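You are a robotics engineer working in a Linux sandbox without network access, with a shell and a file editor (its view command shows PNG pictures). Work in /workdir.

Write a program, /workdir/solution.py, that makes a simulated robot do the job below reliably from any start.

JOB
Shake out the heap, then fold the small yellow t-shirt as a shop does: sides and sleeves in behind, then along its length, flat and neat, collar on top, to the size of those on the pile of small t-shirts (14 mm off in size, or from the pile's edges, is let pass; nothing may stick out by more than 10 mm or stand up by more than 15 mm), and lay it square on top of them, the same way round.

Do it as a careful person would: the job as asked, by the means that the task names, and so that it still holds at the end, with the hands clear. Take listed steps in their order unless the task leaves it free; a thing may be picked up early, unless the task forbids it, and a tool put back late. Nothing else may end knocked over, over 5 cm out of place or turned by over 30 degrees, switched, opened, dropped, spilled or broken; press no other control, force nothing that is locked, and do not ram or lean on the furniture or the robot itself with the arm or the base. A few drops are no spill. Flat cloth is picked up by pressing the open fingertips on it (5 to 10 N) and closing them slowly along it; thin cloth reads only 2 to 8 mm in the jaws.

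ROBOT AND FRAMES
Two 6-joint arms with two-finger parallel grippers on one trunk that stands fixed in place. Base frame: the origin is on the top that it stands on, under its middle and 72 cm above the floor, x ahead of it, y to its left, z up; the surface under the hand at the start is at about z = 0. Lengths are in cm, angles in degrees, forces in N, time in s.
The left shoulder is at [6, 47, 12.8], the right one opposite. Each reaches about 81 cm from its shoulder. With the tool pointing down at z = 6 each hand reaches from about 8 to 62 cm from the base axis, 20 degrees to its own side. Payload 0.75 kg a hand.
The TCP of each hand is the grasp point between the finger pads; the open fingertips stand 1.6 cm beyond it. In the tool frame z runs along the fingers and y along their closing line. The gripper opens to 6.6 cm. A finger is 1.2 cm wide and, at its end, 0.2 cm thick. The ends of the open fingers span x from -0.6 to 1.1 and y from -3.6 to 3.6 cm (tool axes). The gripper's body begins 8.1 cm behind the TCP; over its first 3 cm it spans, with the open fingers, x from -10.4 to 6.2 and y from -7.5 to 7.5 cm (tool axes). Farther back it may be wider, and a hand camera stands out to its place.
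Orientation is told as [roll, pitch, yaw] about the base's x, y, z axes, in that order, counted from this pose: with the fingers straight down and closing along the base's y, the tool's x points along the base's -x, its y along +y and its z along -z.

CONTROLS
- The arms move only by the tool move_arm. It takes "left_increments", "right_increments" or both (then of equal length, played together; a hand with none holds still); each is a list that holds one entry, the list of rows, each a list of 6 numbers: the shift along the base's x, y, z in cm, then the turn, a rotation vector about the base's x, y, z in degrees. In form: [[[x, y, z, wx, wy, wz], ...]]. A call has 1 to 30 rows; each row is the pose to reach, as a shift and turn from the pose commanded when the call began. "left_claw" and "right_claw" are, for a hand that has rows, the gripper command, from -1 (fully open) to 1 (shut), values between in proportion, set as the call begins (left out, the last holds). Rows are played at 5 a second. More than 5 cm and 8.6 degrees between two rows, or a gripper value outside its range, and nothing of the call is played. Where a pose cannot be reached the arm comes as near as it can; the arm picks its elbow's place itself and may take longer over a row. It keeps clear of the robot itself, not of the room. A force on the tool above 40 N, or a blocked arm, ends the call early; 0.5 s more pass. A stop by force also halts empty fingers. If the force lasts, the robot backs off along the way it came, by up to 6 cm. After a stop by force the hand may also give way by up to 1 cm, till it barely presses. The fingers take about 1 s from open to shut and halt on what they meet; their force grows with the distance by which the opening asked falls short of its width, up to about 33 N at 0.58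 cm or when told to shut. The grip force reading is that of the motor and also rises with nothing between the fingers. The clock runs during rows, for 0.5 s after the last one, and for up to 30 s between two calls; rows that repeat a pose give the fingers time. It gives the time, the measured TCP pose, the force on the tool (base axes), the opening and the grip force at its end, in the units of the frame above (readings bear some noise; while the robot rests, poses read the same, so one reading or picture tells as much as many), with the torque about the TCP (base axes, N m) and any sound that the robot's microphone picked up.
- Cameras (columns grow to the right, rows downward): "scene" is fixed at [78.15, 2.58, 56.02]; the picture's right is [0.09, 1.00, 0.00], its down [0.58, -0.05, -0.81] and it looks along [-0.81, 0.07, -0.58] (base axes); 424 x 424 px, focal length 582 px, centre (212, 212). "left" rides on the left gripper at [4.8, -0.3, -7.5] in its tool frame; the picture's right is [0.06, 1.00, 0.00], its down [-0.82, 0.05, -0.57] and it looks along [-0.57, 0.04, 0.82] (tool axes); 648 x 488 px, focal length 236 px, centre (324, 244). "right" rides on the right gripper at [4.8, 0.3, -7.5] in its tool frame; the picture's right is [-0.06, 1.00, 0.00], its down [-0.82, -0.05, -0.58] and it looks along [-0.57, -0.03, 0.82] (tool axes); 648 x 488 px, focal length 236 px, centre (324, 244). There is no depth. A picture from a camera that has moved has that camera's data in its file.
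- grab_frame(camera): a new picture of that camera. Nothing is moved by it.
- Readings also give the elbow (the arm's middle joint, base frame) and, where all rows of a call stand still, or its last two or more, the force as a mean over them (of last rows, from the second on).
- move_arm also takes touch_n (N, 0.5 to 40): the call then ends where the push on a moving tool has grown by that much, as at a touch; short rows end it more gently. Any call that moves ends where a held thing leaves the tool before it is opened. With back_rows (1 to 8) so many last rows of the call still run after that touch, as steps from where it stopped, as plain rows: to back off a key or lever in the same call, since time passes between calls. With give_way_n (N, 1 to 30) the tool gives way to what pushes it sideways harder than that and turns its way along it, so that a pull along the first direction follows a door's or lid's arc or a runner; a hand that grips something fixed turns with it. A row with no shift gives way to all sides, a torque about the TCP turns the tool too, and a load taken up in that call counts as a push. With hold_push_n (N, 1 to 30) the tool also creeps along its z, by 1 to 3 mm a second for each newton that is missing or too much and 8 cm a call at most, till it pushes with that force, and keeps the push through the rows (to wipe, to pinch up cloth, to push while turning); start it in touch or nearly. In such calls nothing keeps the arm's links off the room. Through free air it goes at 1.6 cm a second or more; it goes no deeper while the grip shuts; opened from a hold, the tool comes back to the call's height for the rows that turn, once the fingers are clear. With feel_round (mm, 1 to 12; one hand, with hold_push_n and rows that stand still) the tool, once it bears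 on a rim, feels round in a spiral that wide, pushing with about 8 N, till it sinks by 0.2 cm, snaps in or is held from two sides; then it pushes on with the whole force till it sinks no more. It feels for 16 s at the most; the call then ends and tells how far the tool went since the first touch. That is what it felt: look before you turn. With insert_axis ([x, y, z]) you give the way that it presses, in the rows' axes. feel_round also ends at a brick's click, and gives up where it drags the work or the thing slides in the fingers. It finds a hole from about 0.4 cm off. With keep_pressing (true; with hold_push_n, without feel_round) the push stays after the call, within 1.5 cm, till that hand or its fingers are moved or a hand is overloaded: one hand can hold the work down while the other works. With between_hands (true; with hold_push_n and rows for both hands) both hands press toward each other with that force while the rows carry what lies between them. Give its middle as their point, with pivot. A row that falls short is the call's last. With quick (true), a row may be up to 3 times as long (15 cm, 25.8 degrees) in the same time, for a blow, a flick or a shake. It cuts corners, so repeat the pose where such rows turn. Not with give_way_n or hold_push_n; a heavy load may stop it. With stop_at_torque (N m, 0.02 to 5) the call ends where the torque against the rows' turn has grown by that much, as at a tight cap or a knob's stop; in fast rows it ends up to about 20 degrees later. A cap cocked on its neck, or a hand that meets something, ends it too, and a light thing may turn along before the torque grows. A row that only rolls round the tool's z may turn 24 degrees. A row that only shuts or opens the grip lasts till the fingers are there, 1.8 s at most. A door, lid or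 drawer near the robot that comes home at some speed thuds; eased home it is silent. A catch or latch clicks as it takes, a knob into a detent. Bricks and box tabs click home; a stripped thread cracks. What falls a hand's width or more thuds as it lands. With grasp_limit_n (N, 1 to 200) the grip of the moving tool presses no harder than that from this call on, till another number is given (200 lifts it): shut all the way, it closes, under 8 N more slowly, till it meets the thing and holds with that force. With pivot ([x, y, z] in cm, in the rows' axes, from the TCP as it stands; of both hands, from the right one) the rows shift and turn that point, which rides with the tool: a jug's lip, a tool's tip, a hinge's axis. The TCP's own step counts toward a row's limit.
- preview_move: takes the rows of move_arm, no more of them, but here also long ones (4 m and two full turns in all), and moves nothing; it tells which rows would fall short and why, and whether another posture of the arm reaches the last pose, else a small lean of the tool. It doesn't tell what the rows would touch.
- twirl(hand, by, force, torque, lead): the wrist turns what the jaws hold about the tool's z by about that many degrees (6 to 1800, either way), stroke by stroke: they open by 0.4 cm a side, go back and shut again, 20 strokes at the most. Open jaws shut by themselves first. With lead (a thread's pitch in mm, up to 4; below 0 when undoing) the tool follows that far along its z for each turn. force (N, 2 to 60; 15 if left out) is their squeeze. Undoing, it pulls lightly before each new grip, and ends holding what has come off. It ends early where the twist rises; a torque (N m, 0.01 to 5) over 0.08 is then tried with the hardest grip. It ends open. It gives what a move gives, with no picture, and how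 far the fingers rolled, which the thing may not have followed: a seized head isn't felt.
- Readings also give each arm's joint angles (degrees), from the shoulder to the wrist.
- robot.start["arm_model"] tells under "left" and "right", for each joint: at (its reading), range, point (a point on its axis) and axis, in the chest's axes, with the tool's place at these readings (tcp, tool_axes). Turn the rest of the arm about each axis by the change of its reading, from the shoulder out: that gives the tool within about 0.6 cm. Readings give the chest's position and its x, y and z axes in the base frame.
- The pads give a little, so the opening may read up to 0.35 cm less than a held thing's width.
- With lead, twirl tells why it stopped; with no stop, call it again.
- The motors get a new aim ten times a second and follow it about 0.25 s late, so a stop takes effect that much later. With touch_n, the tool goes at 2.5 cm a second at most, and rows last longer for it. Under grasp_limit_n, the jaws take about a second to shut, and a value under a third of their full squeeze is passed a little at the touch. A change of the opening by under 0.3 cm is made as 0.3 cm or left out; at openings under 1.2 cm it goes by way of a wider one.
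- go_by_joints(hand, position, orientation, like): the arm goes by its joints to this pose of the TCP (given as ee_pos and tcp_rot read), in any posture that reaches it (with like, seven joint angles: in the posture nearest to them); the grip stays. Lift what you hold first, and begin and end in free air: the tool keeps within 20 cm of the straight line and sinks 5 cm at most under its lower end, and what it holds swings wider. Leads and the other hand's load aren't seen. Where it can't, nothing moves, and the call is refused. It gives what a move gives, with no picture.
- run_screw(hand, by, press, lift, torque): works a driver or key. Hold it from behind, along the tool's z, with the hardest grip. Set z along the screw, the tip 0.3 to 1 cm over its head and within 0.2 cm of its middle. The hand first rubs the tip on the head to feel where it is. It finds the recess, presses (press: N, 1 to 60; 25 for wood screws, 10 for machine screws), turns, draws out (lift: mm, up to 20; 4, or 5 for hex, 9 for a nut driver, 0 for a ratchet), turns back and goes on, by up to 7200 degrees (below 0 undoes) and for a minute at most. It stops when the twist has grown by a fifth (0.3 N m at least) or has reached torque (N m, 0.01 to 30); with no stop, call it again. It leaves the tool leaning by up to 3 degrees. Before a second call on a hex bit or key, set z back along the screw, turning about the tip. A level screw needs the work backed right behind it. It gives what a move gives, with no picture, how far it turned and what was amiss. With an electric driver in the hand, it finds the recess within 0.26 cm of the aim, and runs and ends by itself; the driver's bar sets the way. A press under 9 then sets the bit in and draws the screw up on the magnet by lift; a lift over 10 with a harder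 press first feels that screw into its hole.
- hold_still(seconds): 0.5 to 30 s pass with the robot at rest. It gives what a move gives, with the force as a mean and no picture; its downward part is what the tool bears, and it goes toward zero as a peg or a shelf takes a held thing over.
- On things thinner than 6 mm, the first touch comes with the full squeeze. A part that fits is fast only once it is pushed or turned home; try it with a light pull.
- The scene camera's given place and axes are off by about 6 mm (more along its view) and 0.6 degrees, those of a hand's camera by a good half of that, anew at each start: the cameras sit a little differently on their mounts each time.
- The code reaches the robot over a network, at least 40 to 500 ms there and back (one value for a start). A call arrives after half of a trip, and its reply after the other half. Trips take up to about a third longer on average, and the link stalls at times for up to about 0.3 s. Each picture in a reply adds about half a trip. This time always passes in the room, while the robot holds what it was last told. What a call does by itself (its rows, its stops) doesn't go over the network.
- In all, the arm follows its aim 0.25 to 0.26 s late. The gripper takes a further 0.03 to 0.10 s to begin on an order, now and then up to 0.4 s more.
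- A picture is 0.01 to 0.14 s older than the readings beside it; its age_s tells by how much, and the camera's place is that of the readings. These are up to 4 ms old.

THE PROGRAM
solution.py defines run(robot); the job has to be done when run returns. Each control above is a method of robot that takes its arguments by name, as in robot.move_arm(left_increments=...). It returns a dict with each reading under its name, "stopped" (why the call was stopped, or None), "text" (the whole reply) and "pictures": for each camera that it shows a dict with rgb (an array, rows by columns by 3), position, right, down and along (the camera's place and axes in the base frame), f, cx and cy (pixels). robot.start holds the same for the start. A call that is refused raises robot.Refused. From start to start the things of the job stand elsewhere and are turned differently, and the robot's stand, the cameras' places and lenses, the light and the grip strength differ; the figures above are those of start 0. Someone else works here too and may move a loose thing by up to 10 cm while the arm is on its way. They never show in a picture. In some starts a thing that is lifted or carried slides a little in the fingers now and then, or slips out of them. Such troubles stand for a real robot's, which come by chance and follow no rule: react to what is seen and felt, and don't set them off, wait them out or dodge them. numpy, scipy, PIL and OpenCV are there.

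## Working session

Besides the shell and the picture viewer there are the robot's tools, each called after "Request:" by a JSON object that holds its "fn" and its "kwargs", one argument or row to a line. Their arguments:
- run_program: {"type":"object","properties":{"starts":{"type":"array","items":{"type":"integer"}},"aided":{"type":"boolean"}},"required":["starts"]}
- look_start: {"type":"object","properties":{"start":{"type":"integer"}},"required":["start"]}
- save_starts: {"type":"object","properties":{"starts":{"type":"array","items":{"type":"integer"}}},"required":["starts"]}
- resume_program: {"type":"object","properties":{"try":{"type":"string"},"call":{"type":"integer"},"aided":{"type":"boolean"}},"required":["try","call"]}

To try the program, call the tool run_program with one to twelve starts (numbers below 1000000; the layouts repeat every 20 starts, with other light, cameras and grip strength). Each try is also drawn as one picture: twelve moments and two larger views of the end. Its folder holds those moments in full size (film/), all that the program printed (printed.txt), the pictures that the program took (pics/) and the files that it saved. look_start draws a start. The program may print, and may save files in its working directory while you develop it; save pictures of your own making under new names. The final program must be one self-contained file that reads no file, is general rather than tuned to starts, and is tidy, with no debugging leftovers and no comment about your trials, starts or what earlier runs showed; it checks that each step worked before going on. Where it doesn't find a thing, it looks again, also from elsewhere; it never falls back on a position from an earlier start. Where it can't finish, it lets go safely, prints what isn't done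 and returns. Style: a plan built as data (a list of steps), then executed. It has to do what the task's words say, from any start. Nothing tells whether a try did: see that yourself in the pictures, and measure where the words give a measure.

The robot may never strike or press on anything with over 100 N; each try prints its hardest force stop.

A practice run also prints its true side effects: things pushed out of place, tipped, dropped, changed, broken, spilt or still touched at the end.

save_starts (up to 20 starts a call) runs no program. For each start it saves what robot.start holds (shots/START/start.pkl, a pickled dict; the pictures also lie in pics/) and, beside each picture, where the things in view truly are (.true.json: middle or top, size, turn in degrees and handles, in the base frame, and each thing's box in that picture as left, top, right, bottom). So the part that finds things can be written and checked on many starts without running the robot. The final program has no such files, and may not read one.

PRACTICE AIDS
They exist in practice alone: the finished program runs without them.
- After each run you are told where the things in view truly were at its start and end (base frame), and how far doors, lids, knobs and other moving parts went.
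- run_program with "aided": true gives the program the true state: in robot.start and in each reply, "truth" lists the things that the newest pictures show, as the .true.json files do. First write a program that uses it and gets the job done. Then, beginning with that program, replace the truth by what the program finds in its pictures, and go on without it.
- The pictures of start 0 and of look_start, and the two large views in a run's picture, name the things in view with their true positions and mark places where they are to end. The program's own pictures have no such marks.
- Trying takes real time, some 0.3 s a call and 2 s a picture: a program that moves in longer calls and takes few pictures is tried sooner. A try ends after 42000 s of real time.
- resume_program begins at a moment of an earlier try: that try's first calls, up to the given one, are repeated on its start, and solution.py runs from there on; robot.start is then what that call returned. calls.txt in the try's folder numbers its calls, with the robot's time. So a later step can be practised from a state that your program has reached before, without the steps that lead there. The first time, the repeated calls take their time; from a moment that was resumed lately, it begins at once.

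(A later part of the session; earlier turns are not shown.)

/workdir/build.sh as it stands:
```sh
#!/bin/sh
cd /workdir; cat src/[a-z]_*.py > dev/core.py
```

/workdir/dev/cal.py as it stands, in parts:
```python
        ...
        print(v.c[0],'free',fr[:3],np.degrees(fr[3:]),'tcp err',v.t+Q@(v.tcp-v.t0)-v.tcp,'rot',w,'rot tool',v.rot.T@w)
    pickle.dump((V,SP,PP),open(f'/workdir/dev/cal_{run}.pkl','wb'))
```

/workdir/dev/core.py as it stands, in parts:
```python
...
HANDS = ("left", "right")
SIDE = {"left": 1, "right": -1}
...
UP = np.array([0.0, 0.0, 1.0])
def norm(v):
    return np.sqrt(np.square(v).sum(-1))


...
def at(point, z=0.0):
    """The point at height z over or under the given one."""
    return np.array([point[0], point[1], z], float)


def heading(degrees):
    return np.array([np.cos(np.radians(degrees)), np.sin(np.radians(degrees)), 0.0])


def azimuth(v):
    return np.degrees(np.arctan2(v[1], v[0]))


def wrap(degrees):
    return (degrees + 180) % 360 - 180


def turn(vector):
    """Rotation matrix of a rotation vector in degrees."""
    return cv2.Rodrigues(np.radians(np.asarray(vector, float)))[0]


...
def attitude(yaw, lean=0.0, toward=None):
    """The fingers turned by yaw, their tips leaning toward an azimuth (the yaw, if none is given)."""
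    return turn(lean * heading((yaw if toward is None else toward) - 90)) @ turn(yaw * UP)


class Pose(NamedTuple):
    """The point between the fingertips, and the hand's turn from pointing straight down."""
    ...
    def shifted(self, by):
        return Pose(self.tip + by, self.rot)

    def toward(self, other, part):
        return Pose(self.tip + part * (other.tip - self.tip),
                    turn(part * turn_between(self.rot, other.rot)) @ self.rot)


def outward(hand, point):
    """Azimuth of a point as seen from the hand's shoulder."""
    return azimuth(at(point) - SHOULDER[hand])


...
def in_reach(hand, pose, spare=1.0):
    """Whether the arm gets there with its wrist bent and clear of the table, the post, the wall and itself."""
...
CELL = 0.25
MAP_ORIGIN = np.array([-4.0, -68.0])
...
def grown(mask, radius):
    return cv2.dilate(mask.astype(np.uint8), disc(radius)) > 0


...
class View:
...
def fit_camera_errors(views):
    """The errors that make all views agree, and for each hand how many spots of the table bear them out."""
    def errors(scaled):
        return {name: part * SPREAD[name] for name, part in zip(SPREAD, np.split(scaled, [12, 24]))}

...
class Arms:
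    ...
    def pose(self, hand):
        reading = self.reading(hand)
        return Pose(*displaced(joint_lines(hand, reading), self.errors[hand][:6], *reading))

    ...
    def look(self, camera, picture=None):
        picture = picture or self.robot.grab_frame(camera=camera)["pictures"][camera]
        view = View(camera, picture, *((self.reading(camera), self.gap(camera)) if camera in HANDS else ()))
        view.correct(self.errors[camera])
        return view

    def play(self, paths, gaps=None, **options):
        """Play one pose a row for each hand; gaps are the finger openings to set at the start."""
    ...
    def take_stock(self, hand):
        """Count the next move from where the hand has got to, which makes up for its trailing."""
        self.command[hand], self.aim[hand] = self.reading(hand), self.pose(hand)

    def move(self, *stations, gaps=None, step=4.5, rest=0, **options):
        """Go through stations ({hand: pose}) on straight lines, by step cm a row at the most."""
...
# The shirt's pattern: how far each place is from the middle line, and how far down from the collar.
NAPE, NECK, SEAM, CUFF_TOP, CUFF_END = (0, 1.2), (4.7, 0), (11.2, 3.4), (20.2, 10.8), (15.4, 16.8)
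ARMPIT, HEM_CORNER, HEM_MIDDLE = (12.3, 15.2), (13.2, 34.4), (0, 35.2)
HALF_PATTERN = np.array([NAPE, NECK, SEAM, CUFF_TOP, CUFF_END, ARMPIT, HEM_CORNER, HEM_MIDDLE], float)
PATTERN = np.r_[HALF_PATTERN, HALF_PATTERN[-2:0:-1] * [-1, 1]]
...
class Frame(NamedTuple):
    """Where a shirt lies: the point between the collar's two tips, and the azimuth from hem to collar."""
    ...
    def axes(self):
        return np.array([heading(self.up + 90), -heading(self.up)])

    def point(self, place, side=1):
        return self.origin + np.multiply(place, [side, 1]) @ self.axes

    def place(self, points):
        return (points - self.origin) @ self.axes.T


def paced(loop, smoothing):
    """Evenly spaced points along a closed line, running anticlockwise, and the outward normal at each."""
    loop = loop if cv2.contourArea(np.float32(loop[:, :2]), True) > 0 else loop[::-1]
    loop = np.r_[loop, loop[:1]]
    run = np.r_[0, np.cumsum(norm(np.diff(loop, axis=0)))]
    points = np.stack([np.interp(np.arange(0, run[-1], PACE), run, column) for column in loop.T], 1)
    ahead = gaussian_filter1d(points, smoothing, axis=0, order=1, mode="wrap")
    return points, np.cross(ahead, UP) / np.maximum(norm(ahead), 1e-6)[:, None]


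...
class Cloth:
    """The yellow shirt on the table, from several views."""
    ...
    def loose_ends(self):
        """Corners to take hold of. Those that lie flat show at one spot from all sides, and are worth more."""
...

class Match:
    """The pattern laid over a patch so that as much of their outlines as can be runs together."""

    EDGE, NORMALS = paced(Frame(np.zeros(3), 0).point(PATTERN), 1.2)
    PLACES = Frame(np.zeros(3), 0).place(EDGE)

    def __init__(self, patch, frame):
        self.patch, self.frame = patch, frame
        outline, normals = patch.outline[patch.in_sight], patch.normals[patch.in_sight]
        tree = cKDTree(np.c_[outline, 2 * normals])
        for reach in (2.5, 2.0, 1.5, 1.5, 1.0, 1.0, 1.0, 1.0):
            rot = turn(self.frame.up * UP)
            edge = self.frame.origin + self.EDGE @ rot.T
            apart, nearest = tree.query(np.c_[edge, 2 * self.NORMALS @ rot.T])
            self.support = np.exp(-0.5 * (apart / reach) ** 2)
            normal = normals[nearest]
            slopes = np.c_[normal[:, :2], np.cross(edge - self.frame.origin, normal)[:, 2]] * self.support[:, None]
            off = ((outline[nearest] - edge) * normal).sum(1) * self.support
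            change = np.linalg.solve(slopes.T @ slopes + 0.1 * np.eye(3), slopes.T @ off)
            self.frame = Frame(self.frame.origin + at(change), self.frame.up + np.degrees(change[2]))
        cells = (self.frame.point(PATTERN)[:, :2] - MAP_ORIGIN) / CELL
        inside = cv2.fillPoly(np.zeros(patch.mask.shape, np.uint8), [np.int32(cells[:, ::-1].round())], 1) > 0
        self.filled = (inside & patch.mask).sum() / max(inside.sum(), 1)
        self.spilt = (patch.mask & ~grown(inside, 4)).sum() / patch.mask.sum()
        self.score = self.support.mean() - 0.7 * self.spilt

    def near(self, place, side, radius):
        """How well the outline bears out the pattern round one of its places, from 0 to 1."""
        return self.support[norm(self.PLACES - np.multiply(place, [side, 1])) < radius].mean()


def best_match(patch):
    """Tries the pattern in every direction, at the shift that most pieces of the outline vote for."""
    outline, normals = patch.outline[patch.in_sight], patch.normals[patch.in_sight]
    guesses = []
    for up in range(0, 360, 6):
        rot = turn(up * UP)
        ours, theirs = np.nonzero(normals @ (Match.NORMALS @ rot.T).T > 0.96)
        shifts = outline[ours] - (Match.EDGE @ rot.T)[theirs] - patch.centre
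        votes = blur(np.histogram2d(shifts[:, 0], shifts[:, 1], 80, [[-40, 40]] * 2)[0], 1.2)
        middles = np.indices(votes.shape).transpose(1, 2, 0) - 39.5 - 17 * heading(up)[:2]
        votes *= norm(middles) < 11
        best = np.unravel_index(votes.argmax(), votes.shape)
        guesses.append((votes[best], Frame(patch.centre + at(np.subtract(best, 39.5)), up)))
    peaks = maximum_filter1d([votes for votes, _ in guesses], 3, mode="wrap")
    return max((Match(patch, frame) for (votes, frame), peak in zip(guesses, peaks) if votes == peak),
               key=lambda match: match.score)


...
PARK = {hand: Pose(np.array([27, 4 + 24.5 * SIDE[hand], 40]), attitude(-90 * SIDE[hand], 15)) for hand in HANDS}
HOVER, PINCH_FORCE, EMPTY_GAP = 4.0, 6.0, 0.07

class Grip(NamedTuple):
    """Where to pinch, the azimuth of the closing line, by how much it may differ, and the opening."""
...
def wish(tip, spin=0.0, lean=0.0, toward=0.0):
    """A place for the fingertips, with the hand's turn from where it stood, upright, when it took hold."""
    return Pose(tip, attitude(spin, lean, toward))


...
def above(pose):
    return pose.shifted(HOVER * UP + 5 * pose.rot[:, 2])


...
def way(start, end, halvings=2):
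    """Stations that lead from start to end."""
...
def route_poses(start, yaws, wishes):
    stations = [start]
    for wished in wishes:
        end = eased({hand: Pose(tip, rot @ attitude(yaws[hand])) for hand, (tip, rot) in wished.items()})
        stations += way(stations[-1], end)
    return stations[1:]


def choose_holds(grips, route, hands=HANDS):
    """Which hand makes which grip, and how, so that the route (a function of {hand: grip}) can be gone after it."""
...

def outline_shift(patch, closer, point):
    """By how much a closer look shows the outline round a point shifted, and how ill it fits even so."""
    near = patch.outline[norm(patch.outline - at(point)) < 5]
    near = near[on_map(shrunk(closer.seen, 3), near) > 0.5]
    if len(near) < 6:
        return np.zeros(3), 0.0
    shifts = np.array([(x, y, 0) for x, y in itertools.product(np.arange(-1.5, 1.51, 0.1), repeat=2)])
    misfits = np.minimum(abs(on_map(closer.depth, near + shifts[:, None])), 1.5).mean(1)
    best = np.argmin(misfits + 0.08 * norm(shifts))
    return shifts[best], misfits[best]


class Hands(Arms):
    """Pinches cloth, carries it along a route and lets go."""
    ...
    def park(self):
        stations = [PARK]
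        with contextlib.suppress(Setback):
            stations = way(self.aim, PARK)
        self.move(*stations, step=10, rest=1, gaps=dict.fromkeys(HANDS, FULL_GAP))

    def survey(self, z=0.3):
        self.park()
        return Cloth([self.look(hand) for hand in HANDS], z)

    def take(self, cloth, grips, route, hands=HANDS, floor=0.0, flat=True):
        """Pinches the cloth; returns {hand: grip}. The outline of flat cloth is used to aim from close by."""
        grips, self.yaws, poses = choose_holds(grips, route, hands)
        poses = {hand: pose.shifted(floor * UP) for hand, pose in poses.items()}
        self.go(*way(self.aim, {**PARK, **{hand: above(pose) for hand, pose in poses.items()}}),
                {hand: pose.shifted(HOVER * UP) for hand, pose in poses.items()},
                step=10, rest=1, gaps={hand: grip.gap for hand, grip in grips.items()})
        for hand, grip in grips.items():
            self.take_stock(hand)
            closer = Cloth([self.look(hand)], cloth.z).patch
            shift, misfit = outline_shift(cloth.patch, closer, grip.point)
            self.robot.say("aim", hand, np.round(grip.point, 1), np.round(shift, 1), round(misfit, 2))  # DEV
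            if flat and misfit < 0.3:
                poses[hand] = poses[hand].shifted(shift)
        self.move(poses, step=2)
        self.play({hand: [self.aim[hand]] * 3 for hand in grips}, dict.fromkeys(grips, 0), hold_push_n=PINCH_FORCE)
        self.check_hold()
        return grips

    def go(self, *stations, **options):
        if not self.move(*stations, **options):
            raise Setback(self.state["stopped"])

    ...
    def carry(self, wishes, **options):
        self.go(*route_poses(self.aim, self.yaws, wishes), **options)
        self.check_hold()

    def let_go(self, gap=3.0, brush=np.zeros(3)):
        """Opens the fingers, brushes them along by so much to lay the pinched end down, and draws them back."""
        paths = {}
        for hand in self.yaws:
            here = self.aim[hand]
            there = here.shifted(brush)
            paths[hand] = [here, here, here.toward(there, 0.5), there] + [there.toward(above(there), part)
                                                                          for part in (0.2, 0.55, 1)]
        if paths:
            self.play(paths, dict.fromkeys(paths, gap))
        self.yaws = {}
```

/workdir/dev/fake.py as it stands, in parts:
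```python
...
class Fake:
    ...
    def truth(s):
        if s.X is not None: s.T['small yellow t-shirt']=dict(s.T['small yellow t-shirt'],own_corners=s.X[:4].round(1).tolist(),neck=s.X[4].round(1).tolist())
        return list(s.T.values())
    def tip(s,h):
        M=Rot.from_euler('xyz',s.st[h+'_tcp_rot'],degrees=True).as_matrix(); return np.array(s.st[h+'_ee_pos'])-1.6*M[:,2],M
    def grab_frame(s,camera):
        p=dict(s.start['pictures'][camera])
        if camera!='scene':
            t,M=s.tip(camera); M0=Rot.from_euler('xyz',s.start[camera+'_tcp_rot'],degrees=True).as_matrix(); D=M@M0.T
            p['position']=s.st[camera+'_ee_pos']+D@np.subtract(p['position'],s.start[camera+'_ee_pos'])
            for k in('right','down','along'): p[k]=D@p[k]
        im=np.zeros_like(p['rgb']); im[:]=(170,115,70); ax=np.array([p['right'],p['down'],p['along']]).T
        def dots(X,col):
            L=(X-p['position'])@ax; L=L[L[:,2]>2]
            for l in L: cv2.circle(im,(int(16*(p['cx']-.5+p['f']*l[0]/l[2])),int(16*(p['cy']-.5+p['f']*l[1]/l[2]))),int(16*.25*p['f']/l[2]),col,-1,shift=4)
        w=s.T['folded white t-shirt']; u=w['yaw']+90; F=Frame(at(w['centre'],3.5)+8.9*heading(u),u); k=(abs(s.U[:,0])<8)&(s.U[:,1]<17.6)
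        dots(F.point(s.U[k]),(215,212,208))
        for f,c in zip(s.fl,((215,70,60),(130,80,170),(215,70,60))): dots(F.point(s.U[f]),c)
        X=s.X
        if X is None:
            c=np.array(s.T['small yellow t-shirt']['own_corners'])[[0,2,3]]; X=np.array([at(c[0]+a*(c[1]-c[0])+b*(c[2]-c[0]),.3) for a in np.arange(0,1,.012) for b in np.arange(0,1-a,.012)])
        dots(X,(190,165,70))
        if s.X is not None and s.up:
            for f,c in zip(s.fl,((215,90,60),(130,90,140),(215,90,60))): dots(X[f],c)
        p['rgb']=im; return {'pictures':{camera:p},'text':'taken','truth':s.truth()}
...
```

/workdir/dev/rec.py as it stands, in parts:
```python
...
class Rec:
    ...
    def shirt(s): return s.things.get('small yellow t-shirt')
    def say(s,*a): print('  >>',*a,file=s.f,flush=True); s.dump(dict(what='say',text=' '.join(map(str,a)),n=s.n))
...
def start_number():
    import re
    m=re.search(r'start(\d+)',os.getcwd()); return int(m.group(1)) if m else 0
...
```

View /workdir/view/a.jpg

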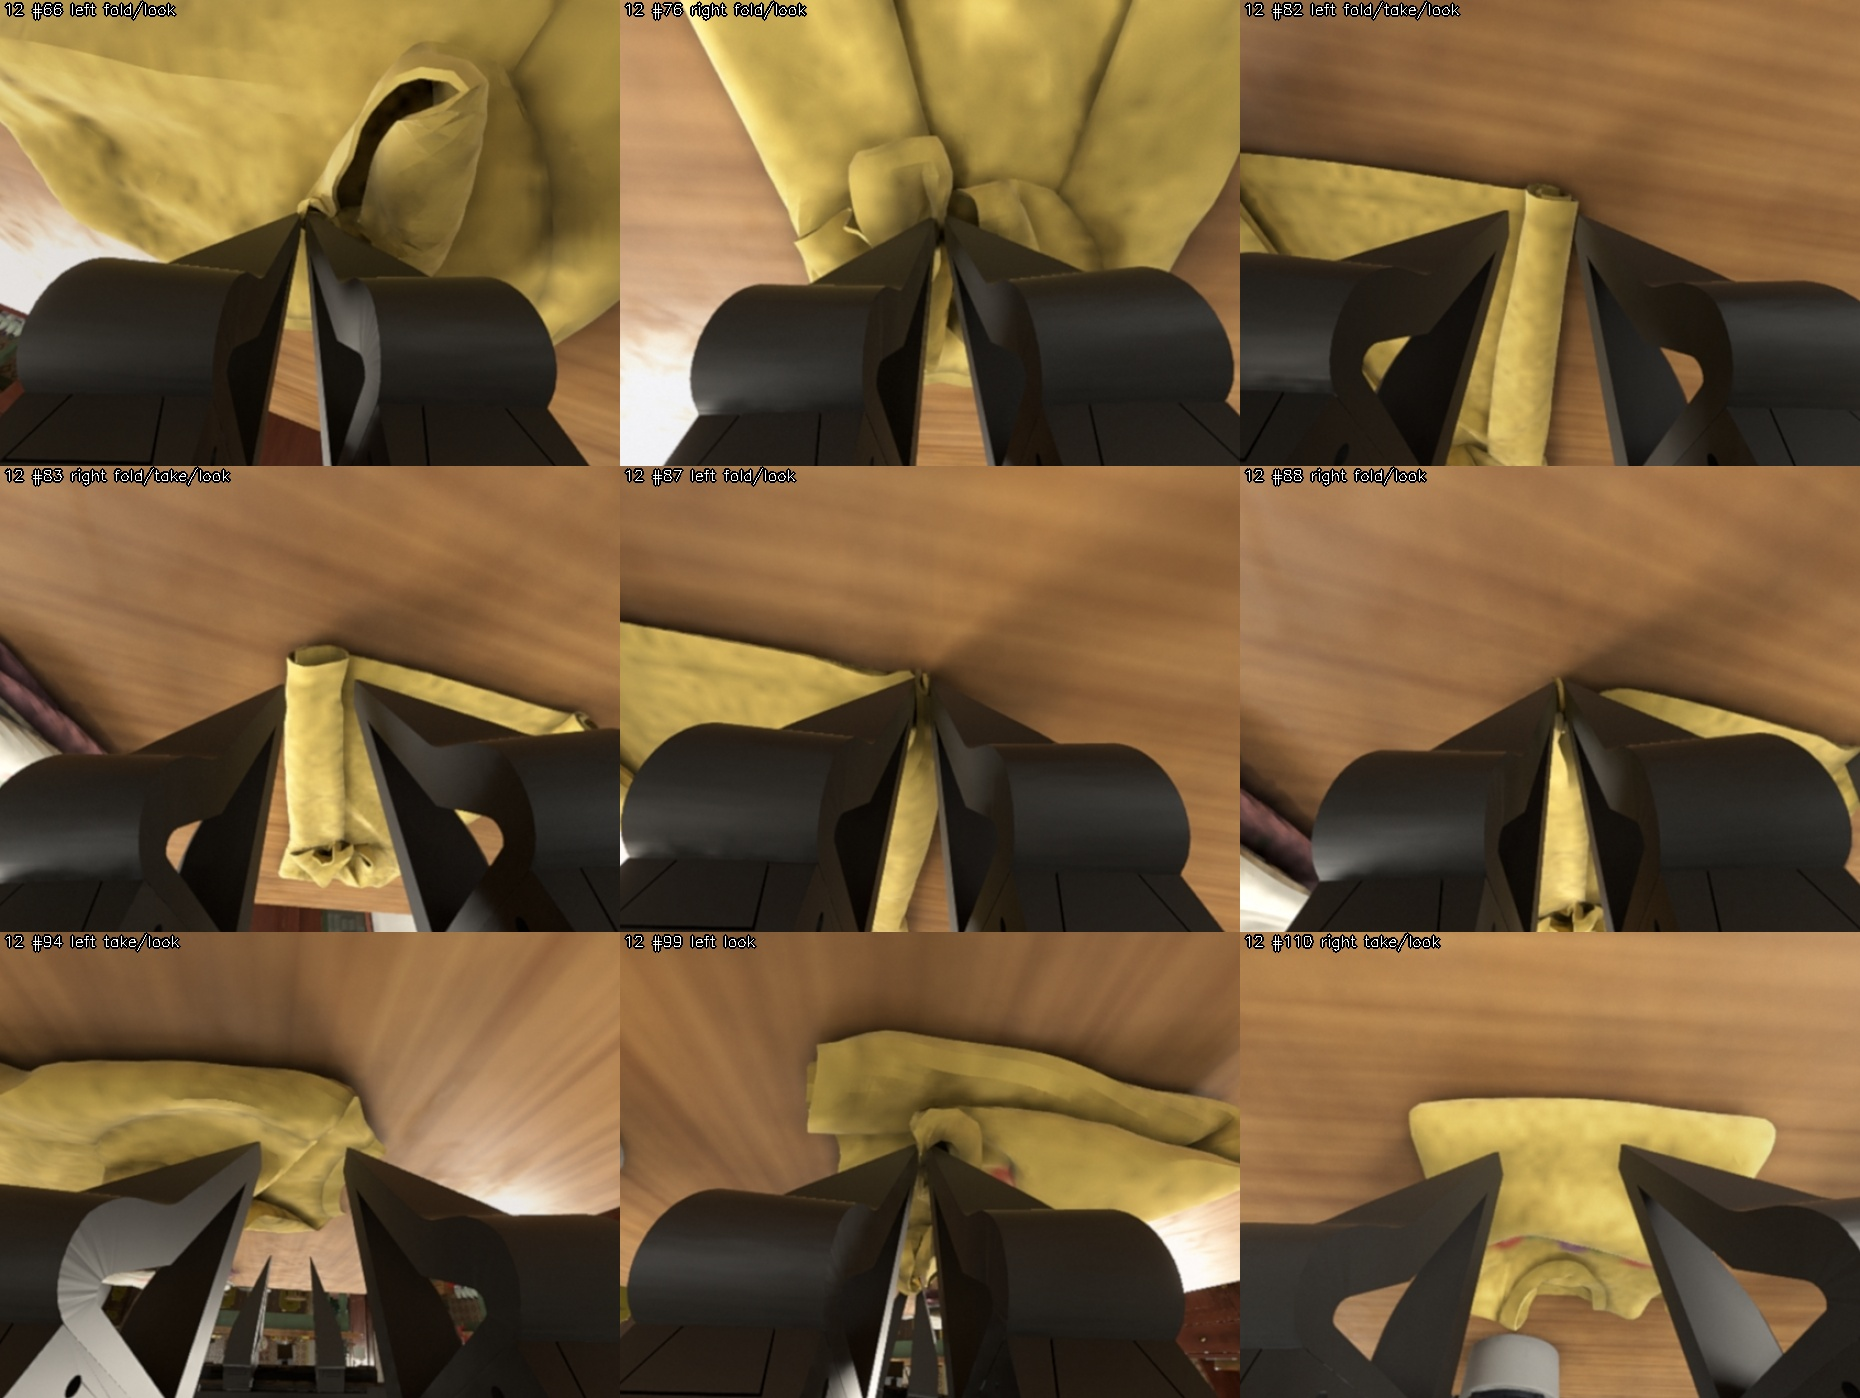

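```bash
cd /workdir && python3 - <<'EOF'
import re
p='src/d_cloth.py'; s=open(p).read()
s=s.replace('''(0, 1.2), (4.7, 0), (11.2, 3.4), (20.2, 10.8), (15.4, 16.8)''','''(0, 1.2), (4.4, 0), (11.2, 3.3), (20.0, 10.2), (16.2, 16.0)''')
s=s.replace('''(12.3, 15.2), (13.2, 34.4), (0, 35.2)''','''(12.4, 14.8), (12.7, 34.2), (0, 34.6)''')
a=s.index('class Match:'); b=s.index('def best_match')
s=s[:a]+'''class Match:
    """A pattern laid over a patch so that as much of their outlines as can be runs together."""

    def __init__(self, patch, frame, pattern=PATTERN):
        self.patch, self.frame = patch, frame
        own_edge, own_normals = paced(LEVEL.point(pattern), 1.2)
        self.places = LEVEL.place(own_edge)
        outline, normals = patch.outline[patch.in_sight], patch.normals[patch.in_sight]
        tree = cKDTree(np.c_[outline, 2 * normals])
        for reach in (2.5, 2.0, 1.5, 1.5, 1.0, 1.0, 1.0, 1.0):
            rot = turn(self.frame.up * UP)
            edge = self.frame.origin + own_edge @ rot.T
            apart, nearest = tree.query(np.c_[edge, 2 * own_normals @ rot.T])
            self.support = np.exp(-0.5 * (apart / reach) ** 2)
            normal = normals[nearest]
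            slopes = np.c_[normal[:, :2], np.cross(edge - self.frame.origin, normal)[:, 2]] * self.support[:, None]
            off = ((outline[nearest] - edge) * normal).sum(1) * self.support
            change = np.linalg.solve(slopes.T @ slopes + 0.1 * np.eye(3), slopes.T @ off)
            self.frame = Frame(self.frame.origin + at(change), self.frame.up + np.degrees(change[2]))
        cells = (self.frame.point(pattern)[:, :2] - MAP_ORIGIN) / CELL
        inside = cv2.fillPoly(np.zeros(patch.mask.shape, np.uint8), [np.int32(cells[:, ::-1].round())], 1) > 0
        self.filled = (inside & patch.mask).sum() / max(inside.sum(), 1)
        self.spilt = (patch.mask & ~grown(inside, 4)).sum() / patch.mask.sum()
        self.score = self.support.mean() - 0.7 * self.spilt

    def near(self, place, side, radius):
        """How well the outline bears out the pattern round one of its places, from 0 to 1."""
        return self.support[norm(self.places - np.multiply(place, [side, 1])) < radius].mean()


'''+s[b:].replace("    guesses = []\n","    own_edge, own_normals = paced(LEVEL.point(PATTERN), 1.2)\n    guesses = []\n").replace('Match.NORMALS','own_normals').replace('Match.EDGE','own_edge')
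s=s.replace('''def paced(loop''','''LEVEL = Frame(np.zeros(3), 0.0)


def paced(loop''')
s+='''

class Box(NamedTuple):
    """A folded shirt: its middle, the azimuth of its collar, its width and its length."""
    centre: np.ndarray
    up: float
    width: float
    length: float

    @property
    def frame(self):
        return Frame(self.centre, self.up)

    def beyond(self, points):
        """How far points lie outside the nearest edge."""
        return (abs(self.frame.place(points)) - [self.width / 2, self.length / 2]).max(-1)


def fit_box(patch, up):
    def box(values):
        return Box(at(values), *values[2:])

    outline = patch.outline[patch.in_sight]
    facing = np.exp(4j * np.radians(azimuth(patch.normals[patch.in_sight].T) - up)).sum()
    up += np.degrees(np.angle(facing)) / 4
    guess = np.r_[patch.centre[:2], up, np.ptp(Frame(patch.centre, up).place(outline), axis=0) - 1]
    return box(least_squares(lambda values: box(values).beyond(outline), guess, loss="cauchy", f_scale=0.5).x)
'''
open(p,'w').write(s)
p='src/f_hands.py'; s=open(p).read()
s=s.replace("4.0, 6.0, 0.07","4.0, 7.0, 0.07")
s=s.replace("        self.move(poses, step=2)\n","        self.move({hand: pose.shifted(-0.5 * UP) for hand, pose in poses.items()}, step=2)\n")
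s=s.replace("{hand: pose.shifted(HOVER * UP) for hand, pose in poses.items()},","{hand: pose.shifted((HOVER + cloth.z - floor) * UP) for hand, pose in poses.items()},")
s=s.replace("[here, here, here.toward(there, 0.5), there]","[here, here.toward(there, 0.15), here.toward(there, 0.55), there]")
s=s.replace('''def outline_shift(''','''def viewpoints(target, slant, bearing, distance=30):
    """Poses of the right hand whose camera sees the target past the fingers, from that side; the easiest first."""
    sight = -np.cos(np.radians(slant)) * UP - np.sin(np.radians(slant)) * heading(bearing)
    poses = []
    for yaw in range(0, 360, 15):
        rot = attitude(yaw, slant, bearing + 180) @ attitude(0, -50)
        poses.append(Pose(target - distance * sight - rot @ CAMERA_PLACE, rot))
    return sorted((pose for pose in poses if in_reach("right", pose, 2)),
                  key=lambda pose: -pose.rot[2, 2] - 0.2 * pose.rot[:, 0] @ heading(outward("right", pose.tip)))


def outline_shift(''')
s=s.replace("HOVER, PINCH_FORCE","CAMERA_PLACE = np.array([-4.8, 0, 9.1])\nHOVER, PINCH_FORCE",1)
open(p,'w').write(s)
EOF
./build.sh
cat > dev/ex.py <<'EOF'
from core import *
from rec import *
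def P(h,x,y,z,yaw=None,lean=0):
    p=np.array([x,y,z],float); a=outward(h,p)
    return Pose(p,attitude(a if yaw is None else yaw,lean,a))
CAL=[{'left':P('left',22,14,21,0),'right':P('right',30,-35,21,0)},
     {'left':P('left',38,14,16,-90),'right':P('right',34,-30,28,90)},
     {'left':P('left',36,14,26,-50,28),'right':P('right',32,-16,18,60,0)},PARK]
def calibrate(A):
    V=[A.look(c,p) for c,p in A.robot.start['pictures'].items()]
    for st in CAL:
        A.move(st,step=10,rest=1); V+=[A.look(h) for h in HANDS]
    A.errors,s=fit_camera_errors(V); A.robot.say('cal',s,{k:np.round(v,3).tolist() for k,v in A.errors.items()})
    for h in HANDS: A.take_stock(h)
    return V
def corner_grip(c,inset=1.4,play=30,gap=3.5): return Grip(c.point+inset*c.inward,azimuth(c.inward)+90,play,gap)
def fling(A,C,grips,span,drop,end,y0,shakes=2,flat=True,speed=6):
    """span None: feel for it. end(grips)-> x at which the hands end"""
    def route(g,sp=None):
        d=g['left'].point-g['right'].point; spin=wrap(90-azimuth(d)); sp=sp or span or norm(d); x=end(g); s=np.sign(x-30)
        row=lambda x,z,w=sp:{h:wish(np.array([x,y0+SIDE[h]*w/2,z]),spin) for h in HANDS}
        c=((g['left'].point+g['right'].point)/2+[30,y0,0])/2
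        return [{h:wish(at(g[h].point,7)) for h in HANDS},{h:wish(at(c+SIDE[h]*min(sp,norm(d))/2*heading(90-spin/2),drop/2+7),spin/2) for h in HANDS},row(30,drop+6),row(x-s*(drop+3),drop+1),row(x-5*s,3.5,sp-.5),row(x,1.0,sp-1)]
    g=A.take(C,grips,route,flat=flat); sp=span
    if not span:
        sp=norm(g['left'].point-g['right'].point); A.carry(route(g,sp-2)[:3],step=8)
        while sp<36:
            sp=min(sp+3.5,36); A.carry(route(g,sp)[2:3]); m=norm(A.pose('left').tip-A.pose('right').tip)
            A.robot.say('stretch',round(sp,1),round(m,1),round(sp-m,2))
            if sp-m>1.6: sp=m-2; break
    else: A.carry(route(g)[:3],step=8)
    if shakes: A.play({h:[A.aim[h].shifted(-6*UP),A.aim[h].shifted(-6*UP),A.aim[h],A.aim[h]]*shakes for h in HANDS},quick=True)
    A.look('scene')
    A.carry(route(g,sp)[3:],step=speed); A.let_go(); return sp
def look_round(A,c,sights=((8,90),(35,0),(35,120),(35,240)),up=0):
    V=[]
    for slant,b in sights:
        for q in viewpoints(c,slant,b+up)[:6]:
            try: W=way(A.aim,{'right':q})
            except Setback: continue
            A.go(*W,step=10,rest=1,gaps={'right':6.6}); V.append(A.look('right')); break
    return V
def edge_at(C,F,s,d,band=1.0):
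    pl=F.place(C.patch.outline); k=abs(pl[:,1]-d)<band
    return (s*pl[k,0]).max() if k.any() else 8.
def end_of(C,F,s,a,band=1.0):
    pl=F.place(C.patch.outline); k=abs(pl[:,0]-a)<band
    return s*(s*pl[k,1]).max() if k.any() else 17+17*s
def tow_path(pin0,phi0,pin1,phi1,L,lead,pile):
    """pin path (point, trailer azimuth)"""
    Q0=pin0+L*heading(phi0); Qf=pin1+L*heading(phi1); best=None
    for ld in np.arange(lead,-1,-3.):
        Q1=Qf+ld*heading(phi1); mid=azimuth(Q0-Q1); t1=wrap(mid-phi0); t2=wrap(phi1-mid); out=[]
        for a in np.linspace(0,t1,int(abs(t1)/20)+2)[1:]: out.append((Q0,phi0+a))
        for q in np.linspace(Q0,Q1,int(norm(Q1-Q0)/4)+2)[1:]: out.append((q,phi0+t1))
        for a in np.linspace(0,t2,int(abs(t2)/20)+2)[1:]: out.append((Q1,phi0+t1+a))
        if ld>0:
            for q in np.linspace(Q1,Qf,int(ld/4)+2)[1:]: out.append((q,phi0+t1+t2))
        out=[(q-L*heading(f),f) for q,f in out]
        if max(p[0] for p,_ in out)<56 and Q1[0]<56: return out,ld
    return out,ld
EOF
cat > solution.py <<'EOF'
import sys; sys.path.insert(0,'/workdir/dev')
from ex import *
def run(robot):
    R=Rec(robot); A=Hands(R); n=start_number()%20
    k=[0,3,4,6,15,1,12,17,2,5,9,10].index(n)
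    U=k%3==2; j=k-k//3
    where=['mid','top','end','mid'][j%4]; tilt=[30,0,30][j%3]; whem=[7.3,6.6][j//2%2]; mover=['pin','press','pin','mid'][k%4]; lead=[24,24,0,18][k%4]
    R.say('variant',U,where,tilt,whem,mover,lead)
    T=lambda i:at(R.shirt['own_corners'][i]); now=lambda:A.state['t']
    C=Cloth(calibrate(A))
    def true_pile():
        p=R.things['folded white t-shirt']; return Box(at(p['centre']),p['yaw']+90,16.3,17.8)
    y0=float(np.clip(true_pile().centre[1]+33,1,8))
    def end_at(i,r=2.5):
        E=[e for e in C.loose_ends() if norm(e.point-T(i))<r]; return min(E,key=lambda e:norm(e.point-T(i))) if E else None
    def sleeve_end(F,s):
        pl=F.place(C.patch.outline); i=np.argmax(s*pl[:,0]-0.7*np.maximum(pl[:,1]-15,0)); return pl[i]*[s,1]
    done=[]; M=None
    while now()<115:
        try:
            if done: C=A.survey()
            M=best_match(C.patch); F=M.frame; e=[end_at(i,3) for i in range(4)]
            right=abs(wrap(F.up-azimuth(at(R.shirt['neck'])-(T(0)+T(1))/2)))<25 and M.filled>0.55
            down=F.place(T(1))[0]>F.place(T(0))[0]
            neck=min(M.near(NECK,s,4) for s in (1,-1)); out=[sleeve_end(F,s)[0] for s in (1,-1)]; hem=min(M.near(HEM_CORNER,s,5) for s in (1,-1))
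            R.say('state',round(M.filled,2),right,down,round(neck,2),round(hem,2),np.round(out,1),[x is not None for x in e])
            if right and down!=U and M.filled>0.8 and neck>0.35 and hem>0.4 and (U or min(out)>14): break
            if e[0] and e[1] and done:
                done.append('hem'); fling(A,C,[corner_grip(x,play=45) for x in e[:2]],23.5,31,lambda g:13.5 if (norm(g['left'].point-T(1))<norm(g['left'].point-T(0)))!=U else 45.5,y0,0)
            else:
                if not done:
                    E=[x for x in C.loose_ends() if 4<norm(x.point-T(3))<9 and norm(x.point-T(0))<norm(T(3)-T(0))-3 and x.worth>0.3]
                    e[3]=end_at(3,3.5)
                    if E and not e[3]: e[3]=E[0]
                pairs=[(i,j) for i,j in ((2,3),(1,2),(0,3),(0,2),(1,3)) if e[i] and e[j] and (not done or done[-1]!=(i,j))]
                ends=[e[i] for i in pairs[0]] if pairs else max(itertools.combinations(C.loose_ends(),2),key=lambda p:p[0].worth*p[1].worth*norm(p[0].point-p[1].point)*np.random.uniform(.5,1))
                done.append(pairs[0] if pairs else 'any')
                fling(A,C,[corner_grip(x,1.3,45) for x in ends],None,25,lambda g:17,y0,1,False)
            R.say('did',done[-1])
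        except Setback as s:
            R.say('setback',done[-1:],s); A.let_go(); done.append('fail')
            if done.count('fail')>4: return
    else:
        A.survey(); return
    def fold_over(s,kinds,off):
        a,d=sleeve_end(F,s); flat=M.near(CUFF_TOP,s,4)>0.5
        if flat and where!='top': d+={'mid':3.0,'end':4.6}[where]; a=edge_at(C,F,s,d,.4)
        elif not flat: d-=0.8
        dh=end_of(C,F,1,s*10.5)-1.8; ah=edge_at(C,F,s,dh)
        G=[];to={}
        for kind,a,d,w,z in (('s',a,d,8.0+off[0],1.6),('h',ah,dh,whem+off[1],2.0)):
            if kind in kinds:
                g=Grip(F.point((a-.8,d),s),F.up+90,15,3.0); G.append(g); to[id(g)]=(a-.8,2*w+1.25-(a-2.3)+(1.0 if kind=='h' else .7),d,z)
        R.say('plan',s,flat,np.round(list(to.values()),1).tolist())
        def route(g):
            st=[{} for _ in range(4)]
            for h in g:
                a0,a1,d,z1=to[id(g[h])]; H=.42*(a0-a1)+1.3
                for q,(u,z,t) in zip(st,((.13,.6,0),(.5,1,.3),(.83,.65,.8),(1,0,1))):
                    q[h]=wish(at(F.point((a0+u*(a1-a0),d),s),z*H+(1-z)*z1*u),0,t*tilt,F.up+90*s)
            return st
        g=A.take(C,G,route); A.carry(route(g),step=2.5)
        for h in g: A.look(h)
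        A.let_go(2.0,-s*4*F.axes[0]+.3*UP)
    def tuck_under(s,kinds,off):
        w=(8.2+off[0],7.4+off[1])
        G=[Grip(F.point((w[0],end_of(C,F,-1,s*w[0],.5)+2.0),s),F.up+90,30,3.0),Grip(F.point((w[1],end_of(C,F,1,s*w[1])-1.0),s),F.up+90,15,3.0)]
        def route(g):
            st=[{} for _ in range(5)]
            for h in g:
                a,d=F.place(g[h].point)*[s,1]; d+=.4*np.sign(d-17)
                for q,(u,z,t) in zip(st,((1.5,5,0),(10,14.5,.3),(11,12,.5),(3,3.5,1),(-.5,1.4,1))): q[h]=wish(at(F.point((a-1.2-u,d),s),z),0,t*30,F.up-90*s)
            return st
        g=A.take(C,G,route); W=route(g); A.carry(W[:2],step=4); A.look('scene')
        for h in g: A.look(h)
        A.carry(W[2:],step=3)
        for h in g: A.look(h)
        A.let_go(2.0,s*1*F.axes[0]+.5*UP)
    lim=[-30,30]; off=(0,0); todo=[(1,'sh'),(-1,'sh')]; fails=0
    while todo and fails<3:
        s,kinds=todo.pop(0)
        try: (tuck_under if U else fold_over)(s,kinds,off); R.say('folded',s,kinds); lim[s>0]=8*s
        except Setback as x:
            R.say('setback',s,kinds,x); fails+=1
            if 'cannot' in str(x): todo=[(s,c) for c in kinds]+todo; continue
            if not A.yaws or A.aim[next(iter(A.yaws))].tip[2]<1: todo.insert(0,(s,kinds))
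            A.let_go()
        C=A.survey(.8); F=Match(C.patch,F,np.c_[np.clip(PATTERN[:,0],*lim),PATTERN[:,1]]).frame
        R.say('edges',[[round(edge_at(C,F,t,d),1) for d in (5,12,17,25,32)] for t in (1,-1)],R.shirt['top_z'])
        if s==1: off=np.clip([8-edge_at(C,F,1,10,4),whem-edge_at(C,F,1,31)],-.8,.8)
    for attempt in range(2):
      try:
        top=end_of(C,F,-1,0,6); bottom=end_of(C,F,1,0,4); R.say('strip',top,bottom)
        if U:
            d=(top+bottom)/2-.3; G=[Grip(F.point((edge_at(C,F,s,d)-1.5,d),s),F.up,15,4.0) for s in (1,-1)]
            path=[(d,6),(d-2,19),(d-15,19),(d-13,14),(d-2,4.5),(d+2.5,2)]; up=F.up
        else:
            G=[Grip(F.point((edge_at(C,F,s,top+4.5)-1.7,top+[2.8,3.6][j%2]),s),F.up,15,3.6) for s in (1,-1)]; up=F.up+180
            d0=F.place(G[0].point)[1]; d1=bottom-.7-(d0+1.8-top)-1.6; r=(d1-d0)/2
            path=[(d0+u*2*r,z) for u,z in ((.1,.4*r),(.3,.77*r),(.53,.94*r),(.75,.78*r),(.91,.5*r),(1,3.3))]
        def route(g): return [{h:wish(at(F.point((F.place(g[h].point)[0],d)),z),0,(30 if U else tilt)*max(i-2,0)/3,F.up) for h in g} for i,(d,z) in enumerate(path)]
        g=A.take(C,G,route); W=route(g); A.carry(W[:3],step=4 if U else 3); A.look('scene'); A.carry(W[3:],step=3)
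        for h in g: A.look(h)
        A.let_go(2.6,(1 if U else 4)*F.axes[1]+1.2*UP); R.say('folded length'); break
      except Setback as s:
        R.say('setback length',s); A.let_go(); C=A.survey(.8)
        if end_of(C,F,1,0,9)-end_of(C,F,-1,0,9)<30: return
    def measure(c,up,z):
        nonlocal C
        V=look_round(A,at(c,z),up=up); C=Cloth(V,z); B=fit_box(C.patch,up); p=true_pile()
        R.say('box',np.round(B.centre,1),round(wrap(B.up)),round(B.width,1),round(B.length,1),'out',round(B.beyond(C.patch.outline).max(),1),'top',R.shirt['top_z'],'rel',np.round(p.frame.place(B.centre),1),round(wrap(B.up-p.up)))
        return B
    def true_up(): return azimuth(at(R.shirt['neck'])-at(R.shirt['centre']))
    C=A.survey(2.0); B=measure(C.patch.centre,up,2.0)
    def slide(B,c,up,floor):
        spin=wrap(up-B.up); N=int(max(abs(spin)/30,norm(c-B.centre)/8))+1; z=floor+1.0
        route=lambda g:[{'right':wish(at(B.centre+(c-B.centre)*u,z),spin*u)} for u in np.linspace(0,1,N+1)[1:]]
        g,A.yaws,poses=choose_holds([Grip(B.centre,B.up,90,6.6)],route,('right',)); q=poses['right']
        A.go(*way(A.aim,{'right':above(q).shifted(floor*UP)}),step=10,rest=1,gaps={'right':6.6}); A.take_stock('right')
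        A.go({'right':q.shifted(z*UP)},step=3); A.look('right'); A.go(*route_poses(A.aim,A.yaws,route(g)),step=3); A.look('right'); A.let_go(6.6)
    try:
        pile=true_pile()
        if mover=='press':
            c=B.centre+np.array([38-B.centre[0],min(0,pile.centre[1]+30-B.centre[1]),0]); slide(B,c,pile.up+20,0); R.say('did slide'); B=measure(c,true_up(),2.0)
        spot=lambda b:np.array([0,b.length/2-1.2]) if mover=='mid' else np.array([1.6-b.width/2,b.length/2-1.6])
        pin0=B.frame.point(spot(B)); pin1=pile.frame.point(spot(B)); phi0=azimuth(B.centre-pin0); phi1=azimuth(pile.centre-pin1)
        r=norm(pin0-B.centre)-2; pin1=pin1+2*heading(phi1)
        path,ld=tow_path(pin0,phi0,pin1,phi1,r+42/r,lead,pile); R.say('tow',ld,len(path),round(phi0),round(phi1))
        def route(g):
            W=[{'right':wish(at(p,float(np.interp(pile.beyond(p),[3,9],[5.8,1.6]))),f-phi0,20,f)} for p,f in path]
            return W+[{'right':wish(at(path[-1][0],5.0),path[-1][1]-phi0,30,phi1)}]
        g=A.take(C,[Grip(pin0,phi0,45 if mover!='mid' else 15,4.5)],route,('right',),flat=False); W=route(g); N=len(W)
        cuts=[0]+[c for c in (N-11,N-7,N-4) if c>0]+[N]
        for a,b in zip(cuts,cuts[1:]): A.carry(W[a:b],step=3); A.look('left'); A.look('right')
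        A.let_go(3.0,-2.5*heading(phi1)+1.5*UP); R.say('did tow')
        B=measure(pile.centre,true_up(),6.0); pile=true_pile()
        if norm(B.centre-pile.centre)<6:
            slide(B,pile.centre,pile.up,4.0); R.say('did adjust'); B=measure(pile.centre,true_up(),6.0)
    except Setback as s: R.say('setback transfer',s); A.let_go()
    A.park()
EOF
cd dev; time OMP_NUM_THREADS=1 python3 fake.py 0 3 4 6 2>&1 | tail -40
```

```text
  >> setback -1 sh the hands cannot get at the cloth there
  >> setback 1 sh the hands cannot get at the cloth there
  >> setback -1 sh the hands cannot get at the cloth there
  >> setback 1 sh the hands cannot get at the cloth there
  >> setback -1 sh the hands cannot get at the cloth there
0 t 134 off [ 7.6 31.8 -2.7]
3 t 165 off [ 9.  32.3 -2.7]
4 t 124 off [ 2.3 48.7 -2.7]
6 t 148 off [-7.7 33.6 -2.7]
real	0m22.499s
user	0m21.496s
sys	0m1.135s
```

```bash
cd /workdir/dev; for n in 0 3 4 6; do grep '>>' /tmp/f_start$n/trace.txt | grep -v 'cal\|stretch' | cut -c1-150; echo; done | head -120; cat t3.py
```

```text
  >> variant False mid 30 7.3 pin 24
  >> state 0.16 False True 0.0 0.0 [ 4.9 11.9] [True, False, True, True]
  >> aim left [44.6 13.9  0. ] [-0.5 -0.4  0. ] 0.27
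  >> aim right [26.9  5.3  0. ] [0.8 0.  0. ] 0.09
  >> did (2, 3)
  >> state 0.73 True True 0.0 0.93 [20.2 20.4] [True, True, True, True]
  >> aim left [40.4 18.1  0. ] [-0.2 -0.2  0. ] 0.08
  >> aim right [40.3 -5.8  0. ] [-0.2  0.4  0. ] 0.09
  >> did hem
  >> state 1.0 True True 0.96 0.93 [20.5 20.4] [True, True, True, True]
  >> plan 1 True [[17.7, 1.8, 13.4, 1.6], [12.0, 6.3, 32.5, 2.0]]
  >> aim right [ 25.5 -11.5   0. ] [0.1 0.4 0. ] 0.07
  >> aim left [44.7 -5.8  0. ] [-0.1  0.2  0. ] 0.08
  >> folded 1 sh
  >> edges [[np.float64(9.2), np.float64(9.2), np.float64(9.2), np.float64(8.7), np.float64(8.6)], [np.float64(15.1), np.float64(20.2), np.float64(16.
  >> plan -1 True [[18.0, -0.2, 13.4, 1.6], [12.8, 4.0, 32.5, 2.0]]
  >> setback -1 sh the hands cannot get at the cloth there
  >> plan -1 True [[18.0, -0.2, 13.4, 1.6]]
  >> aim left [25.6 23.6  0. ] [ 0.  -0.3  0. ] 0.06
  >> folded -1 s
  >> edges [[np.float64(10.3), np.float64(9.9), np.float64(9.5), np.float64(8.5), np.float64(8.1)], [np.float64(8.2), np.float64(8.5), np.float64(8.8)
  >> plan -1 True [[13.6, 3.1, 31.9, 2.0]]
  >> aim left [44.8 18.5  0. ] [-0.2  0.   0. ] 0.12
  >> folded -1 h
  >> edges [[np.float64(10.4), np.float64(10.0), np.float64(9.7), np.float64(8.7), np.float64(8.3)], [np.float64(8.1), np.float64(8.4), np.float64(8.6
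  >> strip 0.02558928776237317 34.76147543838976
  >> aim right [14.5 -1.9  0. ] [-0.1 -0.3  0. ] 0.06
  >> aim left [15.3 13.2  0. ] [0.  0.2 0. ] 0.06
  >> folded length
  >> box [36.2  4.   0. ] -2 16.9 18.4 out 0.5 top 6.2 rel [31.3  4.9] 20
  >> tow 15.0 20 40 20
  >> aim right [28.3 -2.5  0. ] [0.  0.9 0. ] 0.08
  >> did tow
  >> box [34.4  1.3  0. ] -4 13.4 13.3 out 0.6 top 6.2 rel [28.1  5.5] 18

  >> variant False top 0 7.3 press 24
  >> state 0.15 False False 0.0 0.0 [12.7  3.6] [True, False, True, True]
  >> aim left [45.8 11.8  0. ] [-0.4 -0.3  0. ] 0.06
  >> aim right [26.7  7.1  0. ] [0.2 0.2 0. ] 0.1
  >> did (2, 3)
  >> state 0.73 True True 0.0 0.94 [20.3 20.4] [True, True, True, True]
  >> aim left [40.3 12.9  0. ] [-0.4 -0.2  0. ] 0.08
  >> aim right [ 40.2 -11.    0. ] [-0.2  0.2  0. ] 0.09
  >> did hem
  >> state 1.0 True True 0.97 0.95 [20.4 20.6] [True, True, True, True]
  >> plan 1 True [[19.6, -0.1, 10.2, 1.6], [12.1, 6.2, 32.7, 2.0]]
  >> setback 1 sh the hands cannot get at the cloth there
  >> plan 1 True [[19.6, -0.1, 10.2, 1.6]]
  >> aim right [ 22.3 -18.3   0. ] [0.1 0.4 0. ] 0.09
  >> folded 1 s
  >> edges [[np.float64(9.8), np.float64(9.9), np.float64(9.8), np.float64(12.7), np.float64(12.6)], [np.float64(14.5), np.float64(19.6), np.float64(1
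  >> plan 1 True [[12.0, 4.8, 32.5, 2.0]]
  >> aim right [ 44.6 -11.    0. ] [-0.2  0.2  0. ] 0.11
  >> folded 1 h
  >> edges [[np.float64(9.9), np.float64(9.9), np.float64(9.7), np.float64(8.3), np.float64(8.4)], [np.float64(14.8), np.float64(19.7), np.float64(15.
  >> plan -1 True [[19.5, -1.6, 10.1, 1.6], [12.1, 4.7, 32.4, 2.0]]
  >> setback -1 sh the hands cannot get at the cloth there
  >> plan -1 True [[19.5, -1.6, 10.1, 1.6]]
  >> aim left [22.8 20.7  0. ] [-0.2 -0.3  0. ] 0.08
  >> folded -1 s
  >> edges [[np.float64(11.2), np.float64(10.6), np.float64(10.2), np.float64(8.4), np.float64(8.1)], [np.float64(7.9), np.float64(8.5), np.float64(8.
  >> plan -1 True [[12.4, 4.3, 31.8, 2.0]]
  >> aim left [45.  12.9  0. ] [-0.2  0.   0. ] 0.06
  >> folded -1 h
  >> edges [[np.float64(11.2), np.float64(10.7), np.float64(10.4), np.float64(8.6), np.float64(8.5)], [np.float64(8.0), np.float64(8.4), np.float64(8.
  >> strip 0.07848784168015377 34.71284370061217
  >> aim right [15.4 -6.9  0. ] [0. 0. 0.] 0.1
  >> aim left [16.4  8.8  0. ] [0.2 0.5 0. ] 0.04
  >> folded length
  >> box [36.7 -0.3  0. ] -4 17.2 18.1 out 0.4 top 6.2 rel [32.7 -4.8] 3
  >> did slide
  >> box [36.9 -0.4  0. ] -94 17.1 17.3 out 0.5 top 6.2 rel [32.6 -5. ] -87
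  >> tow 18.0 23 -49 38
  >> aim right [30.4  7.   0. ] [-1.5  1.   0. ] 0.24
  >> did tow
  >> box [36.7 -3.9  0. ] -92 15.1 14.1 out 1.1 top 6.2 rel [29.2 -5.2] -85

  >> variant True end 30 6.6 pin 0
  >> state 0.17 False False 0.0 0.0 [12.   2.9] [True, False, True, True]
  >> aim left [45.8 12.2  0. ] [-0.1 -0.6  0. ] 0.09
  >> aim right [33.9 -3.3  0. ] [0.6 0.3 0. ] 0.11
  >> did (2, 3)
  >> state 0.73 True True 0.0 0.95 [20.4 20.3] [True, True, True, True]
  >> aim left [40.2 12.9  0. ] [-0.2 -0.2  0. ] 0.06
  >> aim right [ 40.3 -10.9   0. ] [-0.3  0.3  0. ] 0.07
  >> did hem
  >> state 1.0 True False 0.96 0.91 [20.4 20.3] [True, True, True, True]
  >> aim left [43.4  9.2  0. ] [-0.3  0.   0. ] 0.08
  >> aim right [13.2  8.4  0. ] [0.2 0.  0. ] 0.06
  >> folded 1 sh
  >> edges [[np.float64(14.7), np.float64(20.1), np.float64(16.2), np.float64(12.9), np.float64(12.6)], [np.float64(14.7), np.float64(19.5), np.float6
  >> aim right [43.5 -6.5  0. ] [0.  0.4 0. ] 0.05
  >> aim left [13.4 -5.5  0. ] [-0.2  0.   0. ] 0.05
  >> folded -1 sh
  >> edges [[np.float64(14.4), np.float64(19.8), np.float64(15.7), np.float64(12.6), np.float64(12.6)], [np.float64(14.6), np.float64(19.6), np.float6
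  >> strip 0.24799140013858484 34.496508957745995
  >> aim left [29.8 11.9  0. ] [0.2 0.  0. ] 0.08
  >> aim right [29.8 -9.9  0. ] [0.3 0.  0. ] 0.08
  >> folded length
  >> box [28.8  0.7  0. ] -1 24.5 31.0 out 6.1 top 6.2 rel [47.9 -6.7] -7
  >> tow 0.0 18 37 43
  >> aim right [14.8 -9.8  0. ] [-0.5  0.7  0. ] 0.54
  >> did tow
  >> box [ 29.1 -10.3   0. ] 0 13.0 28.2 out 4.8 top 6.2 rel [37.  -5.8] -6

  >> variant False end 30 6.6 mid 18
  >> state 0.17 False False 0.0 0.0 [12.   2.1] [True, True, True, True]
  >> aim left [37.2 17.   0. ] [ 0.1 -0.5  0. ] 0.15
  >> aim right [31.1 -0.4  0. ] [0.  0.3 0. ] 0.11
  >> did (2, 3)
  >> state 0.74 True False 0.0 0.93 [20.5 20.3] [True, True, True, True]
  >> aim right [ 40.3 -10.5   0. ] [-0.2  0.2  0. ] 0.09
  >> aim left [40.3 13.2  0. ] [-0.3 -0.2  0. ] 0.15
  >> did hem
  >> state 1.0 True True 0.96 0.92 [20.4 20.5] [True, True, True, True]
  >> plan 1 True [[16.9, 2.5, 14.8, 1.6], [12.0, 5.0, 32.7, 2.0]]
  >> setback 1 sh the hands cannot get at the cloth there
  >> plan 1 True [[16.9, 2.5, 14.8, 1.6]]
  >> aim left [32.1 18.3  0. ] [ 0.3 -0.2  0. ] 0.1
  >> folded 1 s
import core, ex, sys, os, fake, collections, numpy as np
from core import *
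oe,oc=core.eased,core.check_way
cnt=collections.Counter()
def e2(st):
    try: return oe(st)
    except Setback:
        cnt['E '+str({h:(np.round(p.tip).tolist(),round(azimuth(p.rot[:,0]))) for h,p in st.items()})]+=1; raise
def c2(*S):
    try: oc(*S)
    except Setback:
        for i,(a,b) in enumerate(zip(S,S[1:])):
            try: oc(a,b)
            except Setback:
                why=[(h,pt) for pt in (.2,.4,.6,.8) for h in b if not in_reach(h,{**PARK,**a}[h].toward(b[h],pt),0)]
                cnt[f'W{i}/{len(S)} {why} '+str({h:(np.round(p.tip).tolist(),round(azimuth(p.rot[:,0]))) for h,p in b.items()})]+=1; break
        raise
core.eased=e2; core.check_way=c2
ex.fit_camera_errors=lambda V:({k:0*v for k,v in core.SPREAD.items()},{})
sys.path.insert(0,'/workdir'); import solution
for n in sys.argv[1:]:
    os.chdir(f'/tmp/f_start{n}'); cnt.clear(); solution.run(fake.Fake(int(n))); print(n)
    for k,v in cnt.most_common(7): print('  ',v,k)
```

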